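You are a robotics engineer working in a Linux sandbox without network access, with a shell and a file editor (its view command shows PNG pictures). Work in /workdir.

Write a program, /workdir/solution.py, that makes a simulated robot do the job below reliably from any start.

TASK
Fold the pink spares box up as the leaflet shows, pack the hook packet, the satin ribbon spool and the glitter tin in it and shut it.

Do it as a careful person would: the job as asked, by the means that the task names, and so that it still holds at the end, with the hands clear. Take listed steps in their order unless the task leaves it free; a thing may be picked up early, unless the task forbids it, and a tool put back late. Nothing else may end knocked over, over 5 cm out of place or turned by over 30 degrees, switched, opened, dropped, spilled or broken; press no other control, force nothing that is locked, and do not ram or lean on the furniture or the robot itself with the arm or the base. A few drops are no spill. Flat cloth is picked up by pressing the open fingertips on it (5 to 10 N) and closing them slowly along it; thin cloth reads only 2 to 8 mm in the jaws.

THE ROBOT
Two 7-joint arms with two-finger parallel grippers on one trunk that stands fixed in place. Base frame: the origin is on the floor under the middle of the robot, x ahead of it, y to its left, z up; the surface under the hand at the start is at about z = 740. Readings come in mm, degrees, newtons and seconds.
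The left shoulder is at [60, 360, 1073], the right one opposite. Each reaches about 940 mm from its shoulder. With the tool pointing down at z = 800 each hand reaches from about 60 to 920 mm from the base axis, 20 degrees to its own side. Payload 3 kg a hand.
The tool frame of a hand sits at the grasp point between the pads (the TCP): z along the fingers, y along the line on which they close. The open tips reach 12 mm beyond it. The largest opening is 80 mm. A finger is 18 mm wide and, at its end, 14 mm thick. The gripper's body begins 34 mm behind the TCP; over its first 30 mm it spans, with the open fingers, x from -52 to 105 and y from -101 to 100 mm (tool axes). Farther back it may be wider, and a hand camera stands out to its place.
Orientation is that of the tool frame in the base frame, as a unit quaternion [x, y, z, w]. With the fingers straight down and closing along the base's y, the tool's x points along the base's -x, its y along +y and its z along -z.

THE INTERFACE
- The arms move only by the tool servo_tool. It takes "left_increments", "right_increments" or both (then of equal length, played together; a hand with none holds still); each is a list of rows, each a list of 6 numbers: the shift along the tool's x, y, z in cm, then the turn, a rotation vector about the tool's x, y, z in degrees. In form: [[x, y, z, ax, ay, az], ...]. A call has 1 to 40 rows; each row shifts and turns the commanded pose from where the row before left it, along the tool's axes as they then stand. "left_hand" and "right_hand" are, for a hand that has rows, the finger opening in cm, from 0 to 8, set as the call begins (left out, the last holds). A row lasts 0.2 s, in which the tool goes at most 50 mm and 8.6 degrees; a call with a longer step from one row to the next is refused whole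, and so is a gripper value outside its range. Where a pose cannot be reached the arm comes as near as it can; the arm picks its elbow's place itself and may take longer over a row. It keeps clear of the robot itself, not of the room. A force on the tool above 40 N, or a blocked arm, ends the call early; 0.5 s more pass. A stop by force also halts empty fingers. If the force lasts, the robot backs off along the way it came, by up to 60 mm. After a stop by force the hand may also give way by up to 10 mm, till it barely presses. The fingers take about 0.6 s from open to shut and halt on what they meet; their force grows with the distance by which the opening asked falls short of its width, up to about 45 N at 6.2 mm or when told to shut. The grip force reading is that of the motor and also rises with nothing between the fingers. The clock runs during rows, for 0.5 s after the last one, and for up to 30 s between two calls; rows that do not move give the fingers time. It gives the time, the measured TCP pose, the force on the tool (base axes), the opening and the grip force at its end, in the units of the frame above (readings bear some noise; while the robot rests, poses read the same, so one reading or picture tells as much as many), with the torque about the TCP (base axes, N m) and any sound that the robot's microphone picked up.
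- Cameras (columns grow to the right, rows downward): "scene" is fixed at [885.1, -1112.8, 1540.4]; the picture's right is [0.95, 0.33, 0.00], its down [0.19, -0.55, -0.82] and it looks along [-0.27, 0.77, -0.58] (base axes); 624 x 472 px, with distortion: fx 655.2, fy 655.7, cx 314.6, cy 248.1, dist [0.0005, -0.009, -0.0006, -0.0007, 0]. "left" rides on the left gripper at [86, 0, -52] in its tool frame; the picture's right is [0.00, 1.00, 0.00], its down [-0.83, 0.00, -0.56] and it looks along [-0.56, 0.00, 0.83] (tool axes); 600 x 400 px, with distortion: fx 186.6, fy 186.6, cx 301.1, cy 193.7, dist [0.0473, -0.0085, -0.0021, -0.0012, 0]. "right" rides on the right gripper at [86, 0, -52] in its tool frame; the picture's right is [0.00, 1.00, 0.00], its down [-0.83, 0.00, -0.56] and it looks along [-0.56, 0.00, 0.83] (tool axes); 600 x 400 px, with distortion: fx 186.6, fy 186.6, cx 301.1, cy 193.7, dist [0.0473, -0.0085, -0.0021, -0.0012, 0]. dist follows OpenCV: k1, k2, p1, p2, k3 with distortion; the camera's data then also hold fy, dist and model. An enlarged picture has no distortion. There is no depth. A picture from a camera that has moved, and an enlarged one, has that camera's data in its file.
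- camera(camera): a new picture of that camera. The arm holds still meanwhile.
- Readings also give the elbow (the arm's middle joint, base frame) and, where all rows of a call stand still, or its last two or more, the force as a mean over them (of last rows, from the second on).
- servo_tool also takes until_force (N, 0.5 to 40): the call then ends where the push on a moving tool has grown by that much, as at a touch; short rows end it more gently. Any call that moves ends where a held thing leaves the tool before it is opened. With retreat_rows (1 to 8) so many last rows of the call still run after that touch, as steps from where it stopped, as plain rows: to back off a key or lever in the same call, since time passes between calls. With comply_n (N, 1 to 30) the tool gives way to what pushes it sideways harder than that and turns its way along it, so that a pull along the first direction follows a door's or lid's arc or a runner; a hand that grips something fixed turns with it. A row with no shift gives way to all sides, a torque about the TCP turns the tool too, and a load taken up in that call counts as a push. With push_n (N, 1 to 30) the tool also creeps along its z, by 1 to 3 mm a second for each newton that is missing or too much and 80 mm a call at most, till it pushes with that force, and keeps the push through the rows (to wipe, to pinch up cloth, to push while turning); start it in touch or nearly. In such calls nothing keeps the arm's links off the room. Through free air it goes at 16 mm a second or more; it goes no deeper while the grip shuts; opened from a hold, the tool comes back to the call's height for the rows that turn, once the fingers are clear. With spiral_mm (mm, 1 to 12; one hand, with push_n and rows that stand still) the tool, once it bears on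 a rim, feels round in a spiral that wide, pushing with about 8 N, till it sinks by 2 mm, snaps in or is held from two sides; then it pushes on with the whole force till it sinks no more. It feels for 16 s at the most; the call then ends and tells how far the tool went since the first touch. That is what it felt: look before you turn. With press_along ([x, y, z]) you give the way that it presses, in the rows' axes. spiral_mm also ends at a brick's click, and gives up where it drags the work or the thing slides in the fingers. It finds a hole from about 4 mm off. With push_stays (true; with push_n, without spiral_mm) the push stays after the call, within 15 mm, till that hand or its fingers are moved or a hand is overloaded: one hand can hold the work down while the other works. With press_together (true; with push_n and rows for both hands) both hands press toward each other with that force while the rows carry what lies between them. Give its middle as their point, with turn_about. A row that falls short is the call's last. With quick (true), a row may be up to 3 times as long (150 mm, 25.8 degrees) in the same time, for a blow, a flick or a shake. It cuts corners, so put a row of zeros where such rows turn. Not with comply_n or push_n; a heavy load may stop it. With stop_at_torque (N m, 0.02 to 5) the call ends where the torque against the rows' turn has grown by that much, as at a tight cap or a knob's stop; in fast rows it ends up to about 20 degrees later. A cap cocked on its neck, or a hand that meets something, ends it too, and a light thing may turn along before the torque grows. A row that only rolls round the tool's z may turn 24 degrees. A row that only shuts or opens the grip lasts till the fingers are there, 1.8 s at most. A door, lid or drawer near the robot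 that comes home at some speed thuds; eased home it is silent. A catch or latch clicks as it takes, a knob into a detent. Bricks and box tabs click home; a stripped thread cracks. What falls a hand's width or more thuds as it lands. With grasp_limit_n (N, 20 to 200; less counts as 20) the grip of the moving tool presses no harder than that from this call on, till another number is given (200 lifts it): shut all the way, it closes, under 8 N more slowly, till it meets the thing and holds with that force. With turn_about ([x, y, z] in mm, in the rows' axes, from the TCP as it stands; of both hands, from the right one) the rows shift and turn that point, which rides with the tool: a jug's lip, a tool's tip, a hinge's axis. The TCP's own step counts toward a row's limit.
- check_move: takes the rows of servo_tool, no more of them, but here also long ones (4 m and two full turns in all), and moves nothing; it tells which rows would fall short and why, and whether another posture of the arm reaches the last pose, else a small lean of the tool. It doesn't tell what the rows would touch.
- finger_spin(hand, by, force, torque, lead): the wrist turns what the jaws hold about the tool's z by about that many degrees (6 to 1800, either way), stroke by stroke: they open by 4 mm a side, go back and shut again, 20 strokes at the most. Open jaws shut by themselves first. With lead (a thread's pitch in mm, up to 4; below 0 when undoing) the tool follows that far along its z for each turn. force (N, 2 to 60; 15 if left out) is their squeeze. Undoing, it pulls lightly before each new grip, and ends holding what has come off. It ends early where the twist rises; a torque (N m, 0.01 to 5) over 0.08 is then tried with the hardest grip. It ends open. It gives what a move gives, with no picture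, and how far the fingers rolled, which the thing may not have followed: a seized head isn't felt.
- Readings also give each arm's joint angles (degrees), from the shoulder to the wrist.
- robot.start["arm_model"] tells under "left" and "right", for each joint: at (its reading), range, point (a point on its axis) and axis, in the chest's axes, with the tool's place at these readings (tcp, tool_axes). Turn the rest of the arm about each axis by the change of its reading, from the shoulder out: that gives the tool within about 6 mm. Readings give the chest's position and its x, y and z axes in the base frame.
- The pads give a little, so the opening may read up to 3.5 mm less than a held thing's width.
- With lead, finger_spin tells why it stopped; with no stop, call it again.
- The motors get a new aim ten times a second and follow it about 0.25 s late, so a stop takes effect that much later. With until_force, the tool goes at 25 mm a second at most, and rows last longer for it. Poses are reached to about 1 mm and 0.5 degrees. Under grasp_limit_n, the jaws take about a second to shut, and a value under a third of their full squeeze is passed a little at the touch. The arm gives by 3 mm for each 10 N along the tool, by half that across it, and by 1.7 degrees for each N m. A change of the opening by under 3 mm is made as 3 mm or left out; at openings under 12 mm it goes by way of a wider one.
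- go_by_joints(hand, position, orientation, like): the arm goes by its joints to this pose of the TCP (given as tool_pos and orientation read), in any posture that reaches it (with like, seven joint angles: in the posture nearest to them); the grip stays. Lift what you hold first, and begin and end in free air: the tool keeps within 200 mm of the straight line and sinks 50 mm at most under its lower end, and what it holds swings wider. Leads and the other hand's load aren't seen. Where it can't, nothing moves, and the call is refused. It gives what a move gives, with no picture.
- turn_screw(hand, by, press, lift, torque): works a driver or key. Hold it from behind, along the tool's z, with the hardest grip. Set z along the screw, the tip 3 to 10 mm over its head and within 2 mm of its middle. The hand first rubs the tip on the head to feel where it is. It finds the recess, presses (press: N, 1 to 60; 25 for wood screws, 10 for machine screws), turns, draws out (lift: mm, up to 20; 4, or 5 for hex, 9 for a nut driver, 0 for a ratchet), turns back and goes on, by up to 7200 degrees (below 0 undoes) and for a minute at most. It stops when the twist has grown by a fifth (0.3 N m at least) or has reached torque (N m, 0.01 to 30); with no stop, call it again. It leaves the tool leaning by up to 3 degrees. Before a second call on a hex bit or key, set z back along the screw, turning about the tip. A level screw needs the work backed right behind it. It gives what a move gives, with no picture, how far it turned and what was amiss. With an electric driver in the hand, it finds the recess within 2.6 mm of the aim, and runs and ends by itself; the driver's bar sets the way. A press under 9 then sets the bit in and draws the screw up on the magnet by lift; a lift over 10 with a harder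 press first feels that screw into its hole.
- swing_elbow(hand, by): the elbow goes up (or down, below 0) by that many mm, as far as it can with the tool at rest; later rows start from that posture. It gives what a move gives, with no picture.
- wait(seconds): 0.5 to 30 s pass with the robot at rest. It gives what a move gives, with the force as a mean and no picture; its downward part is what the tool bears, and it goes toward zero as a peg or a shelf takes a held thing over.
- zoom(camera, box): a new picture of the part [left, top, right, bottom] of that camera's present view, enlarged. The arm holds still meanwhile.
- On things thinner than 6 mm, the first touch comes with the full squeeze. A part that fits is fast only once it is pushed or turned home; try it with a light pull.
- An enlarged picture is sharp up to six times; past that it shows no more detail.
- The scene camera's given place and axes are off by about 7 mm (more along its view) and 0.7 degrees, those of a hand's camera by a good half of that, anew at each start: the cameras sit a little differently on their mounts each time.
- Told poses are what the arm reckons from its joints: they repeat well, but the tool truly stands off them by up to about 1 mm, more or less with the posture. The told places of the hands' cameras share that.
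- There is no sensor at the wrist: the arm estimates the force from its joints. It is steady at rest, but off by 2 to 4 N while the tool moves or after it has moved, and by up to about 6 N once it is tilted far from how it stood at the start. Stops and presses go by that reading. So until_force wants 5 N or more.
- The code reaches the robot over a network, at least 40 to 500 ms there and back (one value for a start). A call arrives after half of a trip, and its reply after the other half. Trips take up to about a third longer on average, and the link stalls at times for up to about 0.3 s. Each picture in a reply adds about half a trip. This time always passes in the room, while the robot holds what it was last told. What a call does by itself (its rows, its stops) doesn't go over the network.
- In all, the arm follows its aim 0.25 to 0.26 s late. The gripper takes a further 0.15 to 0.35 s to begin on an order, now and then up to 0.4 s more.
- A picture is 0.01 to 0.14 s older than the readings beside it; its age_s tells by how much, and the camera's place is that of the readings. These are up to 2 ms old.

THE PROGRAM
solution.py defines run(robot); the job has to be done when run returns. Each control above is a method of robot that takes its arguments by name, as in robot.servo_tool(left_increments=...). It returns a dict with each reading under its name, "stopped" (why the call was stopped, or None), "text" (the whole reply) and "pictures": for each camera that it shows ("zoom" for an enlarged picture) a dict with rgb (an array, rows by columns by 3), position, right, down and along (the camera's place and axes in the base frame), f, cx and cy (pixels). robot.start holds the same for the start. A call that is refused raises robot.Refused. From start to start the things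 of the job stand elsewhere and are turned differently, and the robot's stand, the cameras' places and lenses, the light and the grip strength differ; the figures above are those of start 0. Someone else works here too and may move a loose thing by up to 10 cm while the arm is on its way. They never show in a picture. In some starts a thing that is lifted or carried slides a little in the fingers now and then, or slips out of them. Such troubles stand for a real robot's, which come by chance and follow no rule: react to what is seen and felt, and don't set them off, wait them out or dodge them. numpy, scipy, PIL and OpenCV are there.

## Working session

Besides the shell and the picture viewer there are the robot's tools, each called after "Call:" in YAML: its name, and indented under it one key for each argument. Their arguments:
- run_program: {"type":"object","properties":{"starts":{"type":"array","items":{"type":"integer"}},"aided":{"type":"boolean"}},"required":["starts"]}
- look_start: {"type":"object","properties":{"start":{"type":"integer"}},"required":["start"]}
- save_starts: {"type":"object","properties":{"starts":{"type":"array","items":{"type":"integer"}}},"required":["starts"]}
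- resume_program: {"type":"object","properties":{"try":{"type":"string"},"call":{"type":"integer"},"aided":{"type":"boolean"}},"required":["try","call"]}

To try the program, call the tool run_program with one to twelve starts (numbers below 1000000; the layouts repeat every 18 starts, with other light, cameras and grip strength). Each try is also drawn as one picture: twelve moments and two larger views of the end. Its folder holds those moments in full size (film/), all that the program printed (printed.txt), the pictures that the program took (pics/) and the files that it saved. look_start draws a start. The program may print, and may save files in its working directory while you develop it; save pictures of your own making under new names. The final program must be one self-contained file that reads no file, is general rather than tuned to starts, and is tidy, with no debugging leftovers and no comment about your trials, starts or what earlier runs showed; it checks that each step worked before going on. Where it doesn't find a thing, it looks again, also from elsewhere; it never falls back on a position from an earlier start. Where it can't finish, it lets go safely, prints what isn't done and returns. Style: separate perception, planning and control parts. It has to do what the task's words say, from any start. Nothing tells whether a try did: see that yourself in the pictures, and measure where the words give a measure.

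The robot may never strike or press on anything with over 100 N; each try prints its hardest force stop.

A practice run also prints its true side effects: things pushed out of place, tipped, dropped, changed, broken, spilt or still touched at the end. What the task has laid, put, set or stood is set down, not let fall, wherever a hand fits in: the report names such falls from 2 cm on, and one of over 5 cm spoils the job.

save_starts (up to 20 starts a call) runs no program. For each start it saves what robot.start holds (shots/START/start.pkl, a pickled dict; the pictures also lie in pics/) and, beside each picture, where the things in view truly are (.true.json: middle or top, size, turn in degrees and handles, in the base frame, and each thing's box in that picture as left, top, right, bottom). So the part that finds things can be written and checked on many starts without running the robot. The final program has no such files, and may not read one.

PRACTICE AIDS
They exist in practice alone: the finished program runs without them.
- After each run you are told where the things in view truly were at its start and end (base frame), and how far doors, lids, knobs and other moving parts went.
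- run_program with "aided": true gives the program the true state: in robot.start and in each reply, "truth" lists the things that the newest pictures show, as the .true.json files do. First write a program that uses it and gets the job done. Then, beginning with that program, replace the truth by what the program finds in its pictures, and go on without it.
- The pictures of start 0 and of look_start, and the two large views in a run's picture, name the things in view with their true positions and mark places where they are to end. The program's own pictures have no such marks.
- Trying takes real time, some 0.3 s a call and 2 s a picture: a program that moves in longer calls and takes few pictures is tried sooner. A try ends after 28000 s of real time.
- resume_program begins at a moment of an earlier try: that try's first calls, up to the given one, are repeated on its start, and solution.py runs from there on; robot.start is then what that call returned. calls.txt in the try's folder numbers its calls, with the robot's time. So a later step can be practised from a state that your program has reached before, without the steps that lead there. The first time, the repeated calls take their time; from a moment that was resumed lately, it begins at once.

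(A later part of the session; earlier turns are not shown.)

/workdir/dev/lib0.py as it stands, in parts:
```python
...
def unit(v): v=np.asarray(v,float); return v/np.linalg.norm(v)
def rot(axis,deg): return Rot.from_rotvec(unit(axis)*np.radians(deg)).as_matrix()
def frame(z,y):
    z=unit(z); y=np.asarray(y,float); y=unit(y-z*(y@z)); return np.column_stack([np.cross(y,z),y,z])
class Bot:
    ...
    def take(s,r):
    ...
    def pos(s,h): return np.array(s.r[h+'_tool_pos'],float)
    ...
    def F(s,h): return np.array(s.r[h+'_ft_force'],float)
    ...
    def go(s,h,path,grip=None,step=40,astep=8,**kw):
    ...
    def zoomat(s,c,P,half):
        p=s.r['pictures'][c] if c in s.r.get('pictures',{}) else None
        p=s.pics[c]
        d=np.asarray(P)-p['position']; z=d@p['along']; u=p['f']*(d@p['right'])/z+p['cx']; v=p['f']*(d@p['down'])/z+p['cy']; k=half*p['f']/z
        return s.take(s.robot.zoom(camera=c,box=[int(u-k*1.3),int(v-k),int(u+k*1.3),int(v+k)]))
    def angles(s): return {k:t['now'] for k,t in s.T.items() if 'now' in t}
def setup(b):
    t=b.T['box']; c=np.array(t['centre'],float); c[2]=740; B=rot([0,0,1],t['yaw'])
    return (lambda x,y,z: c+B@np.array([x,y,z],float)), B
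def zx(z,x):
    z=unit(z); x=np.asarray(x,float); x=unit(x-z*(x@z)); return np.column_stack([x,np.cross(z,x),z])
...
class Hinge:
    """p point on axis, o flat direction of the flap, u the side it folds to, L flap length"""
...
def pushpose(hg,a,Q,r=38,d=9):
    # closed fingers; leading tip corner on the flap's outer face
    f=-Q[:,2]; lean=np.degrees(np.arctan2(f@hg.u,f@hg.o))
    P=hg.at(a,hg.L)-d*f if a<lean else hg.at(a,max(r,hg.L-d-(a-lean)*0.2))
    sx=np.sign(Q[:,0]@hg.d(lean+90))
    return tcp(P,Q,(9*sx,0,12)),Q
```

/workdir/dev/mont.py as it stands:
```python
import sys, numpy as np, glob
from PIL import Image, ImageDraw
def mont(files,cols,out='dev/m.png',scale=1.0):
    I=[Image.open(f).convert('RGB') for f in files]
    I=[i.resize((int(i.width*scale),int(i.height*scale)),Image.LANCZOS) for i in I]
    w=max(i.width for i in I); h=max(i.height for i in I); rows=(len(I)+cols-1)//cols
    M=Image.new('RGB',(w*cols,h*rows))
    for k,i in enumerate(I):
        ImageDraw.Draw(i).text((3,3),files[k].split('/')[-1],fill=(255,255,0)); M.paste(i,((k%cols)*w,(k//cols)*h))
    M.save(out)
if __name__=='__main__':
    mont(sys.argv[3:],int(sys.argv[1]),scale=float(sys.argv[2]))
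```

```bash
cd /workdir && cat runs/012_start1/calls.txt | sed -n '15,30p' | tr '\n' ';'; cat > dev/e7.py <<'E'
def run(robot):
    b=Bot(robot); W,B=setup(b); X,Y,Z=B.T; h='right'
    hg=Hinge(W(-86.5,0,1.5),-X,Z,50.5)
    def st(m=''): print(m,'F',B.T@b.F('right'),b.angles().get('left side'),b.T['box']['centre'])
    QQ=lambda a: rot(hg.ax,-np.interp(a,[15,60,120,160],[5,25,25,10]))@zx(-Z,X)
    pp=lambda t: pushpose(hg,t,QQ(t),d=np.interp(t,[15,50],[9,14]))
    def sweep(a,c): b.go('right',[pp(t) for t in np.linspace(a,c,int(abs(a-c)/5)+1)]); st(f'{a}->{c}')
    st('start')
    sweep(90,30)
    b.take(robot.wait(seconds=10)); st('wait')
    sweep(30,135); sweep(135,30)
    sweep(30,135); b.take(robot.wait(seconds=25)); sweep(135,30)
    sweep(30,160); sweep(160,30)
    sweep(30,175); sweep(175,30)
    b.take(robot.wait(seconds=30)); st('wait')
E
cat dev/lib0.py dev/e7.py > solution.py
```

```text
15 31.4 s zoom;16 34.2 s servo_tool;17 37.6 s servo_tool;18 40.3 s servo_tool;19 43.8 s servo_tool;20 46.5 s servo_tool;21 50.1 s servo_tool;22 52.8 s servo_tool;23 56.1 s servo_tool;24 56.3 s zoom;25 59.1 s servo_tool;26 69.8 s wait;27 80.4 s wait;28 83.1 s servo_tool;29 93.8 s wait;30 96.6 s servo_tool;
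```

Call:
resume_program:
  try: "012_start1"
  call: 24
  aided: true

```text
start 1: the program ran to its end; ended at 173 s after 12 calls; force stops 0; side effects: spares box is still touched; picture: runs/013_start1/film.png
truly, at the start (base frame, mm): pink spares box middle [542.0, 85.0, 741.0], turned 68.0 degrees; hook packet middle [822.0, 257.0, 749.0], turned 169.0 degrees; pink spares box inside top [540.0, 85.0, 743.0], turned 68.0 degrees; satin ribbon spool middle [524.0, 282.0, 749.0], turned 26.0 degrees; glitter tin middle [732.0, 210.0, 749.0], turned 6.0 degrees; box leaflet middle [590.0, 434.0, 873.0], turned 0.0 degrees; pink spares box left side middle [500.0, -20.0, 741.0], turned to -0.0 degrees (shut 90.0, open 0.0); pink spares box left front ear middle [586.0, -54.0, 741.0], turned to -0.0 degrees (shut 90.0, open 0.0); pink spares box left back ear middle [415.0, 15.0, 741.0], turned to 0.0 degrees (shut 90.0, open 0.0); pink spares box front wall middle [627.0, 50.0, 741.0], turned to -0.0 degrees (shut 90.0, open 0.0); pink spares box wall top middle [654.0, 39.0, 741.0], turned to -0.0 degrees (shut 90.0, open 0.0); pink spares box inner wall middle [680.0, 29.0, 741.0], turned to -0.0 degrees (shut 90.0, open 0.0); pink spares box back wall middle [456.0, 119.0, 741.0], turned to -0.0 degrees (shut 90.0, open 0.0); pink spares box left lid wing middle [335.0, 59.0, 741.0], turned to 0.0 degrees (shut 90.0, open 0.0); pink spares box lid middle [375.0, 151.0, 741.0], turned to -0.0 degrees (shut 90.0, open 0.0); pink spares box right side middle [583.0, 189.0, 741.0], turned to -0.0 degrees (shut 90.0, open 0.0)
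truly, at the end (base frame, mm): pink spares box middle [547.0, 87.0, 741.0], turned 69.0 degrees; hook packet middle [822.0, 257.0, 749.0], turned 169.0 degrees; pink spares box inside top [545.0, 88.0, 743.0], turned 69.0 degrees; glitter tin middle [732.0, 210.0, 749.0], turned 6.0 degrees; pink spares box left side middle [515.0, 6.0, 767.0], turned to 89.5 degrees (shut 90.0, open 0.0); pink spares box right side middle [588.0, 192.0, 742.0], turned to 0.1 degrees (shut 90.0, open 0.0); pink spares box left back ear middle [428.0, 26.0, 767.0], turned to -27.8 degrees (shut 90.0, open 0.0); pink spares box left front ear middle [593.0, -39.0, 767.0], turned to -28.3 degrees (shut 90.0, open 0.0); pink spares box front wall middle [632.0, 53.0, 742.0], turned to 0.0 degrees (shut 90.0, open 0.0); pink spares box back wall middle [461.0, 121.0, 741.0], turned to 0.1 degrees (shut 90.0, open 0.0); pink spares box right front ear middle [674.0, 158.0, 742.0], turned to -0.0 degrees (shut 90.0, open 0.0); pink spares box right back ear middle [502.0, 225.0, 742.0], turned to 0.1 degrees (shut 90.0, open 0.0); pink spares box wall top middle [659.0, 43.0, 742.0], turned to -0.0 degrees (shut 90.0, open 0.0); pink spares box inner wall middle [686.0, 32.0, 742.0], turned to -0.0 degrees (shut 90.0, open 0.0); pink spares box left lid wing middle [340.0, 60.0, 742.0], turned to -0.0 degrees (shut 90.0, open 0.0); pink spares box lid middle [380.0, 153.0, 742.0], turned to -0.1 degrees (shut 90.0, open 0.0)
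truly, parts that move: pink spares box left side turns from 90 (shut) to 0 (open) degrees: -0 at the start, -0 to 156.4 on the way, 89.5 at the end; pink spares box left front ear turns from 90 (shut) to 0 (open) degrees: -0 at the start, -57.4 to -0 on the way, -28.3 at the end; pink spares box left back ear turns from 90 (shut) to 0 (open) degrees: 0 at the start, -56.6 to 0 on the way, -27.8 at the end; pink spares box front wall turns from 90 (shut) to 0 (open) degrees: -0 at the start, -0 to -0 on the way, 0 at the end; pink spares box wall top turns from 90 (shut) to 0 (open) degrees: -0 at the start, -0 to -0 on the way, -0 at the end; pink spares box inner wall turns from 90 (shut) to 0 (open) degrees: -0 at the start, -0 to -0 on the way, -0 at the end; pink spares box back wall turns from 90 (shut) to 0 (open) degrees: -0 at the start, -0 to 0.1 on the way, 0.1 at the end; pink spares box left lid wing turns from 90 (shut) to 0 (open) degrees: 0 at the start, 0 to 0 on the way, -0 at the end
start F [-1.  -0.5  2.7] 129.8 [546.0, 88.0, 741.0]
90->30 F [ 0.5  0.3 -0.5] 66.5 [546.0, 88.0, 741.0]
wait F [ 0.6  0.4 -0.6] 66.5 [546.0, 87.0, 741.0]
30->135 F [-5.2 -0.8  1.7] 135.4 [546.0, 87.0, 741.0]
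135->30 F [0.9 0.4 0.5] 72.4 [546.0, 87.0, 741.0]
30->135 F [-4.9  1.4  2. ] 135.6 [546.0, 87.0, 741.0]
135->30 F [1.9 0.7 0.3] 80.8 [546.0, 87.0, 741.0]
30->160 F [-16.    3.3  16.7] 148.9 [547.0, 88.0, 741.0]
160->30 F [ 0.9 -0.4 -0.3] 85.2 [546.0, 88.0, 741.0]
30->175 F [-20.    7.5  28.4] 156.4 [547.0, 88.0, 741.0]
175->30 F [0.6 0.6 1.1] 89.5 [547.0, 88.0, 741.0]
wait F [0.5 0.4 0.8] 89.5 [547.0, 87.0, 741.0]
```

```bash
cd /workdir
cat > dev/e8.py <<'E'
def run(robot):
    b=Bot(robot); s=robot.start['pictures']['scene']; b.pics=robot.start['pictures']
    P=np.array([560,-120,980.]); al=unit(P-s['position']); al[2]*=0.0; al=unit(al)
    al=unit(P-s['position']); dn=unit(np.array([0,0,-1.])-al*(-al[2]))
    b.go('left',[([450,450,1100],None)])
    for k,Q in enumerate((frame(dn,al),frame(dn,np.cross(al,dn)),)):
        if Q[0,0]>0.3: Q=Q@rot([0,0,1],180)
        b.go('right',[(P,Q)],grip=30); b.go('right',[(P,Q)]*3)
        print(b.pos('right'),b.r['right_orientation'],b.r['right_joint angles'])
        b.zoomat('scene',P-Q[:,2]*30,75); b.zoomat('scene',P-Q[:,2]*130,200)
E
cat dev/lib0.py dev/e8.py > solution.py
```

```text
(no output)
```

Call:
run_program:
  starts: [1]

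```text
start 1: the program crashed; ended at 6 s after 5 calls; force stops 0; side effects: none; picture: runs/014_start1/film.png
truly, at the start (base frame, mm): pink spares box middle [542.0, 85.0, 741.0], turned 68.0 degrees; hook packet middle [822.0, 257.0, 749.0], turned 169.0 degrees; pink spares box inside top [540.0, 85.0, 743.0], turned 68.0 degrees; satin ribbon spool middle [524.0, 282.0, 749.0], turned 26.0 degrees; glitter tin middle [732.0, 210.0, 749.0], turned 6.0 degrees; box leaflet middle [590.0, 434.0, 873.0], turned 0.0 degrees; pink spares box left side middle [500.0, -20.0, 741.0], turned to -0.0 degrees (shut 90.0, open 0.0); pink spares box left front ear middle [586.0, -54.0, 741.0], turned to -0.0 degrees (shut 90.0, open 0.0); pink spares box left back ear middle [415.0, 15.0, 741.0], turned to 0.0 degrees (shut 90.0, open 0.0); pink spares box front wall middle [627.0, 50.0, 741.0], turned to -0.0 degrees (shut 90.0, open 0.0); pink spares box wall top middle [654.0, 39.0, 741.0], turned to -0.0 degrees (shut 90.0, open 0.0); pink spares box inner wall middle [680.0, 29.0, 741.0], turned to -0.0 degrees (shut 90.0, open 0.0); pink spares box back wall middle [456.0, 119.0, 741.0], turned to -0.0 degrees (shut 90.0, open 0.0); pink spares box left lid wing middle [335.0, 59.0, 741.0], turned to 0.0 degrees (shut 90.0, open 0.0); pink spares box lid middle [375.0, 151.0, 741.0], turned to -0.0 degrees (shut 90.0, open 0.0); pink spares box right side middle [583.0, 189.0, 741.0], turned to -0.0 degrees (shut 90.0, open 0.0)
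truly, at the end (base frame, mm): pink spares box middle [542.0, 85.0, 741.0], turned 68.0 degrees; hook packet middle [822.0, 257.0, 749.0], turned 169.0 degrees; pink spares box inside top [540.0, 85.0, 743.0], turned 68.0 degrees; satin ribbon spool middle [524.0, 282.0, 749.0], turned 26.0 degrees; glitter tin middle [732.0, 210.0, 749.0], turned 6.0 degrees; pink spares box left front ear middle [586.0, -54.0, 741.0], turned to -0.0 degrees (shut 90.0, open 0.0); pink spares box left side middle [500.0, -20.0, 741.0], turned to -0.0 degrees (shut 90.0, open 0.0); pink spares box front wall middle [627.0, 50.0, 741.0], turned to -0.0 degrees (shut 90.0, open 0.0); pink spares box wall top middle [654.0, 39.0, 741.0], turned to -0.0 degrees (shut 90.0, open 0.0); pink spares box inner wall middle [680.0, 29.0, 741.0], turned to -0.0 degrees (shut 90.0, open 0.0); pink spares box left back ear middle [415.0, 15.0, 741.0], turned to 0.0 degrees (shut 90.0, open 0.0); box leaflet middle [590.0, 434.0, 873.0], turned 0.0 degrees; pink spares box back wall middle [456.0, 119.0, 741.0], turned to -0.0 degrees (shut 90.0, open 0.0); pink spares box left lid wing middle [335.0, 59.0, 741.0], turned to 0.0 degrees (shut 90.0, open 0.0); pink spares box right front ear middle [669.0, 154.0, 741.0], turned to -0.0 degrees (shut 90.0, open 0.0); pink spares box right side middle [583.0, 189.0, 741.0], turned to -0.0 degrees (shut 90.0, open 0.0)
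truly, parts that move: pink spares box left side turns from 90 (shut) to 0 (open) degrees: -0 at the start, -0 to -0 on the way, -0 at the end; pink spares box left front ear turns from 90 (shut) to 0 (open) degrees: -0 at the start, -0 to -0 on the way, -0 at the end; pink spares box left back ear turns from 90 (shut) to 0 (open) degrees: 0 at the start, 0 to 0 on the way, 0 at the end; pink spares box front wall turns from 90 (shut) to 0 (open) degrees: -0 at the start, -0 to -0 on the way, -0 at the end; pink spares box wall top turns from 90 (shut) to 0 (open) degrees: -0 at the start, -0 to -0 on the way, -0 at the end; pink spares box inner wall turns from 90 (shut) to 0 (open) degrees: -0 at the start, -0 to -0 on the way, -0 at the end; pink spares box back wall turns from 90 (shut) to 0 (open) degrees: -0 at the start, -0 to -0 on the way, -0 at the end; pink spares box left lid wing turns from 90 (shut) to 0 (open) degrees: 0 at the start, 0 to 0 on the way, 0 at the end
[ 560.2 -120.4  979.9] [-0.575, 0.749, -0.261, 0.2] [26.1, 2.2, 1.0, 136.4, -67.5, 26.9, 10.3]
Traceback (most recent call last):
  File "solution.py", line 103, in run
    b.zoomat('scene',P-Q[:,2]*30,75); b.zoomat('scene',P-Q[:,2]*130,200)
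                                      ~~~~~~~~^^^^^^^^^^^^^^^^^^^^^^^^^^
  File "solution.py", line 64, in zoomat
    return s.take(s.robot.zoom(camera=c,box=[int(u-k*1.3),int(v-k),int(u+k*1.3),int(v+k)]))
                  ~~~~~~~~~~~~^^^^^^^^^^^^^^^^^^^^^^^^^^^^^^^^^^^^^^^^^^^^^^^^^^^^^^^^^^^^
Refused: -128 is not a number from 0 to 624
```

```bash
cd /workdir && cat > dev/e8.py <<'E'
def run(robot):
    b=Bot(robot); s=robot.start['pictures']['scene']; b.pics=robot.start['pictures']
    al=unit(s['along']+s['right']*(-0.03)+s['down']*0.03); P=s['position']+al*(900-s['position'][2])/al[2]; print(P)
    dn=unit(np.array([0,0,-1.])-al*(-al[2]))
    for k,Q in enumerate((frame(dn,al),frame(dn,np.cross(al,dn)),)):
        if k==1 and Q[:,0]@al>0: Q=Q@rot([0,0,1],180)
        b.go('right',[(P,Q)],grip=30); b.go('right',[(P,Q)]*3)
        print(b.pos('right'),b.r['right_orientation'],b.r['right_joint angles'])
        b.zoomat('scene',P-Q[:,2]*30,85); b.zoomat('scene',P-Q[:,2]*140,200)
E
cat dev/lib0.py dev/e8.py > solution.py
```

```text
(no output)
```

Call:
run_program:
  starts: [0]
  aided: true

```text
start 0: the program ran to its end; ended at 9 s after 8 calls; force stops 0; side effects: none; picture: runs/015_start0/film.png
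truly, at the start (base frame, mm): pink spares box middle [589.0, -237.0, 741.0], turned 27.0 degrees; hook packet middle [780.0, -160.0, 749.0], turned -41.0 degrees; pink spares box inside top [588.0, -236.0, 743.0], turned 27.0 degrees; satin ribbon spool middle [588.0, 87.0, 749.0], turned -36.0 degrees; glitter tin middle [691.0, -58.0, 749.0], turned -53.0 degrees; box leaflet middle [763.0, 119.0, 873.0], turned -43.0 degrees; pink spares box left side middle [489.0, -288.0, 741.0], turned to -0.0 degrees (shut 90.0, open 0.0); pink spares box left front ear middle [530.0, -370.0, 741.0], turned to -0.0 degrees (shut 90.0, open 0.0); pink spares box right lid wing middle [597.0, -29.0, 741.0], turned to 0.0 degrees (shut 90.0, open 0.0); pink spares box lid flap middle [471.0, -4.0, 741.0], turned to 0.0 degrees (shut 90.0, open 0.0); pink spares box left back ear middle [448.0, -206.0, 741.0], turned to 0.0 degrees (shut 90.0, open 0.0); pink spares box front wall middle [630.0, -320.0, 741.0], turned to -0.0 degrees (shut 90.0, open 0.0); pink spares box wall top middle [643.0, -346.0, 741.0], turned to -0.0 degrees (shut 90.0, open 0.0); pink spares box back wall middle [547.0, -155.0, 741.0], turned to -0.0 degrees (shut 90.0, open 0.0); pink spares box lid middle [508.0, -77.0, 741.0], turned to -0.0 degrees (shut 90.0, open 0.0); pink spares box inner wall middle [656.0, -371.0, 741.0], turned to -0.0 degrees (shut 90.0, open 0.0)
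truly, at the end (base frame, mm): pink spares box middle [589.0, -237.0, 741.0], turned 27.0 degrees; hook packet middle [780.0, -160.0, 749.0], turned -41.0 degrees; pink spares box inside top [588.0, -236.0, 743.0], turned 27.0 degrees; satin ribbon spool middle [588.0, 87.0, 749.0], turned -36.0 degrees; glitter tin middle [691.0, -58.0, 749.0], turned -53.0 degrees; pink spares box front wall middle [630.0, -320.0, 741.0], turned to -0.0 degrees (shut 90.0, open 0.0); pink spares box left front ear middle [530.0, -370.0, 741.0], turned to -0.0 degrees (shut 90.0, open 0.0); pink spares box wall top middle [643.0, -346.0, 741.0], turned to -0.0 degrees (shut 90.0, open 0.0); pink spares box inner wall middle [656.0, -371.0, 741.0], turned to -0.0 degrees (shut 90.0, open 0.0); pink spares box left side middle [489.0, -288.0, 741.0], turned to -0.0 degrees (shut 90.0, open 0.0); pink spares box right front ear middle [731.0, -270.0, 741.0], turned to -0.0 degrees (shut 90.0, open 0.0); orange reel cap middle [700.0, -439.0, 749.0], turned 45.0 degrees; pink spares box back wall middle [547.0, -155.0, 741.0], turned to -0.0 degrees (shut 90.0, open 0.0); pink spares box left back ear middle [448.0, -206.0, 741.0], turned to 0.0 degrees (shut 90.0, open 0.0); pink spares box right side middle [689.0, -187.0, 741.0], turned to -0.0 degrees (shut 90.0, open 0.0); teal bobbin middle [742.0, -396.0, 746.0], turned 45.0 degrees
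truly, parts that move: pink spares box left side turns from 90 (shut) to 0 (open) degrees: -0 at the start, -0 to -0 on the way, -0 at the end; pink spares box left front ear turns from 90 (shut) to 0 (open) degrees: -0 at the start, -0 to -0 on the way, -0 at the end; pink spares box right lid wing turns from 90 (shut) to 0 (open) degrees: 0 at the start, 0 to 0 on the way, 0 at the end; pink spares box lid flap turns from 90 (shut) to 0 (open) degrees: 0 at the start, 0 to 0 on the way, 0 at the end; pink spares box left back ear turns from 90 (shut) to 0 (open) degrees: 0 at the start, 0 to 0 on the way, 0 at the end; pink spares box front wall turns from 90 (shut) to 0 (open) degrees: -0 at the start, -0 to -0 on the way, -0 at the end; pink spares box wall top turns from 90 (shut) to 0 (open) degrees: -0 at the start, -0 to -0 on the way, -0 at the end; pink spares box back wall turns from 90 (shut) to 0 (open) degrees: -0 at the start, -0 to -0 on the way, -0 at the end
[ 577.9 -320.5  900. ]
[ 577.7 -320.5  900.2] [-0.174, 0.933, -0.31, 0.058] [-0.4, 12.1, 12.8, 133.2, -59.8, 46.6, 38.2]
[ 577.9 -320.2  899.7] [0.781, -0.536, 0.264, 0.179] [-3.9, 12.4, 16.5, 133.1, -61.1, 47.4, -50.9]
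```

```bash
cd /workdir; ls dev runs; cat dev/lib0.py; ls runs/015_start0/pics; cat dev/e7.py
```

```text
dev:
e1.py
e2.py
e3.py
e4.py
e5.py
e6.py
e7.py
e8.py
geo.py
leaf.png
lib0.py
m.png
maps.png
mont.py
r2.py
rect.py
scenes0.png
scenes1.png
scenes2.png
tab.py

runs:
002_start0
003_start1
004_start1
005_start1
006_start1
007_start1
008_start1
009_start1
010_start1
011_start1
012_start1
013_start1
014_start1
015_start0
import numpy as np, time
from scipy.spatial.transform import Rotation as Rot, Slerp
np.set_printoptions(precision=1,suppress=True,linewidth=200)
def unit(v): v=np.asarray(v,float); return v/np.linalg.norm(v)
def rot(axis,deg): return Rot.from_rotvec(unit(axis)*np.radians(deg)).as_matrix()
def frame(z,y):
    z=unit(z); y=np.asarray(y,float); y=unit(y-z*(y@z)); return np.column_stack([np.cross(y,z),y,z])
class Bot:
    def __init__(s,robot):
        s.robot=robot; s.r={}; s.T={}; s.take(robot.start); s.cmd={h:(s.pos(h),s.R(h)) for h in ('left','right')}
    def take(s,r):
        s.r.update(r)
        tr=r.get('truth')
        if tr:
            s.rawtruth=tr
            things=tr['things'] if isinstance(tr,dict) and 'things' in tr else tr
            if isinstance(things,dict): things=[t for v in things.values() for t in (v['things'] if isinstance(v,dict) else v)]
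            for t in things: s.T[t['name'].replace('pink spares ','').replace('box ','')]=t
        return r
    def pos(s,h): return np.array(s.r[h+'_tool_pos'],float)
    def R(s,h): return Rot.from_quat(s.r[h+'_orientation']).as_matrix()
    def F(s,h): return np.array(s.r[h+'_ft_force'],float)
    def dense(s,h,path,step,astep):
        p,R=s.cmd[h]; out=[]
        for q,Q in path:
            q=p if q is None else np.asarray(q,float); Q=R if Q is None else Q
            rv=Rot.from_matrix(R.T@Q).as_rotvec()
            n=max(1,int(np.ceil(max(np.linalg.norm(q-p)/step,np.degrees(np.linalg.norm(rv))/astep)-1e-6)))
            for i in range(1,n+1): out.append((p+(q-p)*i/n,R@Rot.from_rotvec(rv*i/n).as_matrix()))
            p,R=q,Q
        return out
    def rows(s,h,poses):
        p,R=s.cmd[h]; rows=[]
        for q,Q in poses:
            rows.append([*(R.T@(q-p)/10),*np.degrees(Rot.from_matrix(R.T@Q).as_rotvec())]); p,R=q,Q
        return [[float(v) for v in r] for r in rows]
    def go(s,h,path,grip=None,step=40,astep=8,**kw):
        poses=s.dense(h,path,step,astep)
        for i in range(0,len(poses),40):
            a={h+'_increments':s.rows(h,poses[i:i+40])}
            if grip is not None: a[h+'_hand']=grip/10
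            r=s.take(s.robot.servo_tool(**a,**kw))
            s.cmd[h]=poses[i:i+40][-1]
            with open('log.txt','a') as f: print(r['time'],h,len(poses[i:i+40]),kw,'cmd',s.cmd[h][0],'at',s.pos(h),'F',s.F(h),'J',r[h+'_joint angles'],r['stopped'],r['text'].split('chest axes')[-1].split('\n')[1:],{k:v for k,v in s.angles().items() if abs(v)>0.5},file=f)
            short=[v for k,v in r.items() if 'out of reach' in k]
            if short: print('  SHORT',h,short)
            if r['stopped'] or short or 'push_n' in kw: s.cmd[h]=(s.pos(h),s.R(h))
            if short: break
            if r['stopped']:
                if 'until_force' not in kw: print('  STOP',r['stopped'])
                break
            extra=r['text'].split('chest axes')[-1].split('\n')[1:]
            extra=[e for e in extra if not e.startswith('stops so far')]
            if extra: print('  NOTE',extra)
        return r
    def hold(s,h,n,**kw):
        R=s.cmd[h][1]
        r=s.go(h,[(None,None)]*4,push_n=n,push_stays=True,press_along=[float(v) for v in R.T@[0,0,-1.]],**kw); return r
    def cam(s,c): return s.take(s.robot.camera(camera=c))
    def zoomat(s,c,P,half):
        p=s.r['pictures'][c] if c in s.r.get('pictures',{}) else None
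        p=s.pics[c]
        d=np.asarray(P)-p['position']; z=d@p['along']; u=p['f']*(d@p['right'])/z+p['cx']; v=p['f']*(d@p['down'])/z+p['cy']; k=half*p['f']/z
        return s.take(s.robot.zoom(camera=c,box=[int(u-k*1.3),int(v-k),int(u+k*1.3),int(v+k)]))
    def angles(s): return {k:t['now'] for k,t in s.T.items() if 'now' in t}
def setup(b):
    t=b.T['box']; c=np.array(t['centre'],float); c[2]=740; B=rot([0,0,1],t['yaw'])
    return (lambda x,y,z: c+B@np.array([x,y,z],float)), B
def zx(z,x):
    z=unit(z); x=np.asarray(x,float); x=unit(x-z*(x@z)); return np.column_stack([x,np.cross(z,x),z])
def tcp(tip,R,off=(0,0,12)): return np.asarray(tip)-R@np.array(off,float)
def shot(b,P,half=150):
    b.pics=b.robot.start['pictures'] if 'scene' in b.robot.start.get('pictures',{}) else getattr(b,'pics',None) or b.cam('scene')['pictures']
    return b.zoomat('scene',P,half)
class Hinge:
    """p point on axis, o flat direction of the flap, u the side it folds to, L flap length"""
    def __init__(s,p,o,u,L): s.p,s.o,s.u,s.L=np.asarray(p,float),unit(o),unit(u),L; s.ax=np.cross(s.o,s.u)
    def d(s,a): a=np.radians(a); return s.o*np.cos(a)+s.u*np.sin(a)
    def at(s,a,r,n=1.5): return s.p+r*s.d(a)-n*s.d(a+90)
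def padlift(b,h,hg,ang=22,sgn=1,pre=3):
    Z=np.array([0,0,1.]); Q=rot(hg.ax,-4)@frame(-Z,-sgn*hg.o); off=np.array([0,-40.*sgn,12])
    E=hg.at(0,hg.L,0); T=lambda P:(tcp(P,Q,off),Q)
    b.go(h,[T(E+hg.o*50+Z*120),T(E+hg.o*20+Z*40),T(E+hg.o*7+Z*20),T(E+hg.o*7+Z*10),T(E+hg.o*7+Z*5),T(E+hg.o*7+Z*4)],grip=80)
    b.go(h,[(b.cmd[h][0]-[0,0,10],None)],step=3,until_force=5)
    dz=(b.pos(h)+b.R(h)@off)[2]-E[2]+0.2
    b.go(h,[T(E+hg.o*7+Z*dz),T(E+Z*dz),T(E-pre*hg.o+Z*dz),T(E-pre*hg.o+Z*dz),T(E-pre*hg.o+Z*dz)]+[T(hg.at(a,hg.L-pre-a*0.05,0)+Z*dz) for a in np.linspace(5,ang,5)])
    return Q
def pushpose(hg,a,Q,r=38,d=9):
    # closed fingers; leading tip corner on the flap's outer face
    f=-Q[:,2]; lean=np.degrees(np.arctan2(f@hg.u,f@hg.o))
    P=hg.at(a,hg.L)-d*f if a<lean else hg.at(a,max(r,hg.L-d-(a-lean)*0.2))
    sx=np.sign(Q[:,0]@hg.d(lean+90))
    return tcp(P,Q,(9*sx,0,12)),Q
000_left.json
000_left.png
000_right.json
000_right.png
000_scene.json
000_scene.png
003_zoom.json
003_zoom.png
004_zoom.json
004_zoom.png
008_zoom.json
008_zoom.png
009_zoom.json
009_zoom.png
def run(robot):
    b=Bot(robot); W,B=setup(b); X,Y,Z=B.T; h='right'
    hg=Hinge(W(-86.5,0,1.5),-X,Z,50.5)
    def st(m=''): print(m,'F',B.T@b.F('right'),b.angles().get('left side'),b.T['box']['centre'])
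    QQ=lambda a: rot(hg.ax,-np.interp(a,[15,60,120,160],[5,25,25,10]))@zx(-Z,X)
    pp=lambda t: pushpose(hg,t,QQ(t),d=np.interp(t,[15,50],[9,14]))
    def sweep(a,c): b.go('right',[pp(t) for t in np.linspace(a,c,int(abs(a-c)/5)+1)]); st(f'{a}->{c}')
    st('start')
    sweep(90,30)
    b.take(robot.wait(seconds=10)); st('wait')
    sweep(30,135); sweep(135,30)
    sweep(30,135); b.take(robot.wait(seconds=25)); sweep(135,30)
    sweep(30,160); sweep(160,30)
    sweep(30,175); sweep(175,30)
    b.take(robot.wait(seconds=30)); st('wait')
```

```bash
cd /workdir; python3 dev/mont.py 2 1 runs/015_start0/pics/*zoom.png; cat dev/e8.py
```

```text
def run(robot):
    b=Bot(robot); s=robot.start['pictures']['scene']; b.pics=robot.start['pictures']
    al=unit(s['along']+s['right']*(-0.03)+s['down']*0.03); P=s['position']+al*(900-s['position'][2])/al[2]; print(P)
    dn=unit(np.array([0,0,-1.])-al*(-al[2]))
    for k,Q in enumerate((frame(dn,al),frame(dn,np.cross(al,dn)),)):
        if k==1 and Q[:,0]@al>0: Q=Q@rot([0,0,1],180)
        b.go('right',[(P,Q)],grip=30); b.go('right',[(P,Q)]*3)
        print(b.pos('right'),b.r['right_orientation'],b.r['right_joint angles'])
        b.zoomat('scene',P-Q[:,2]*30,85); b.zoomat('scene',P-Q[:,2]*140,200)
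```

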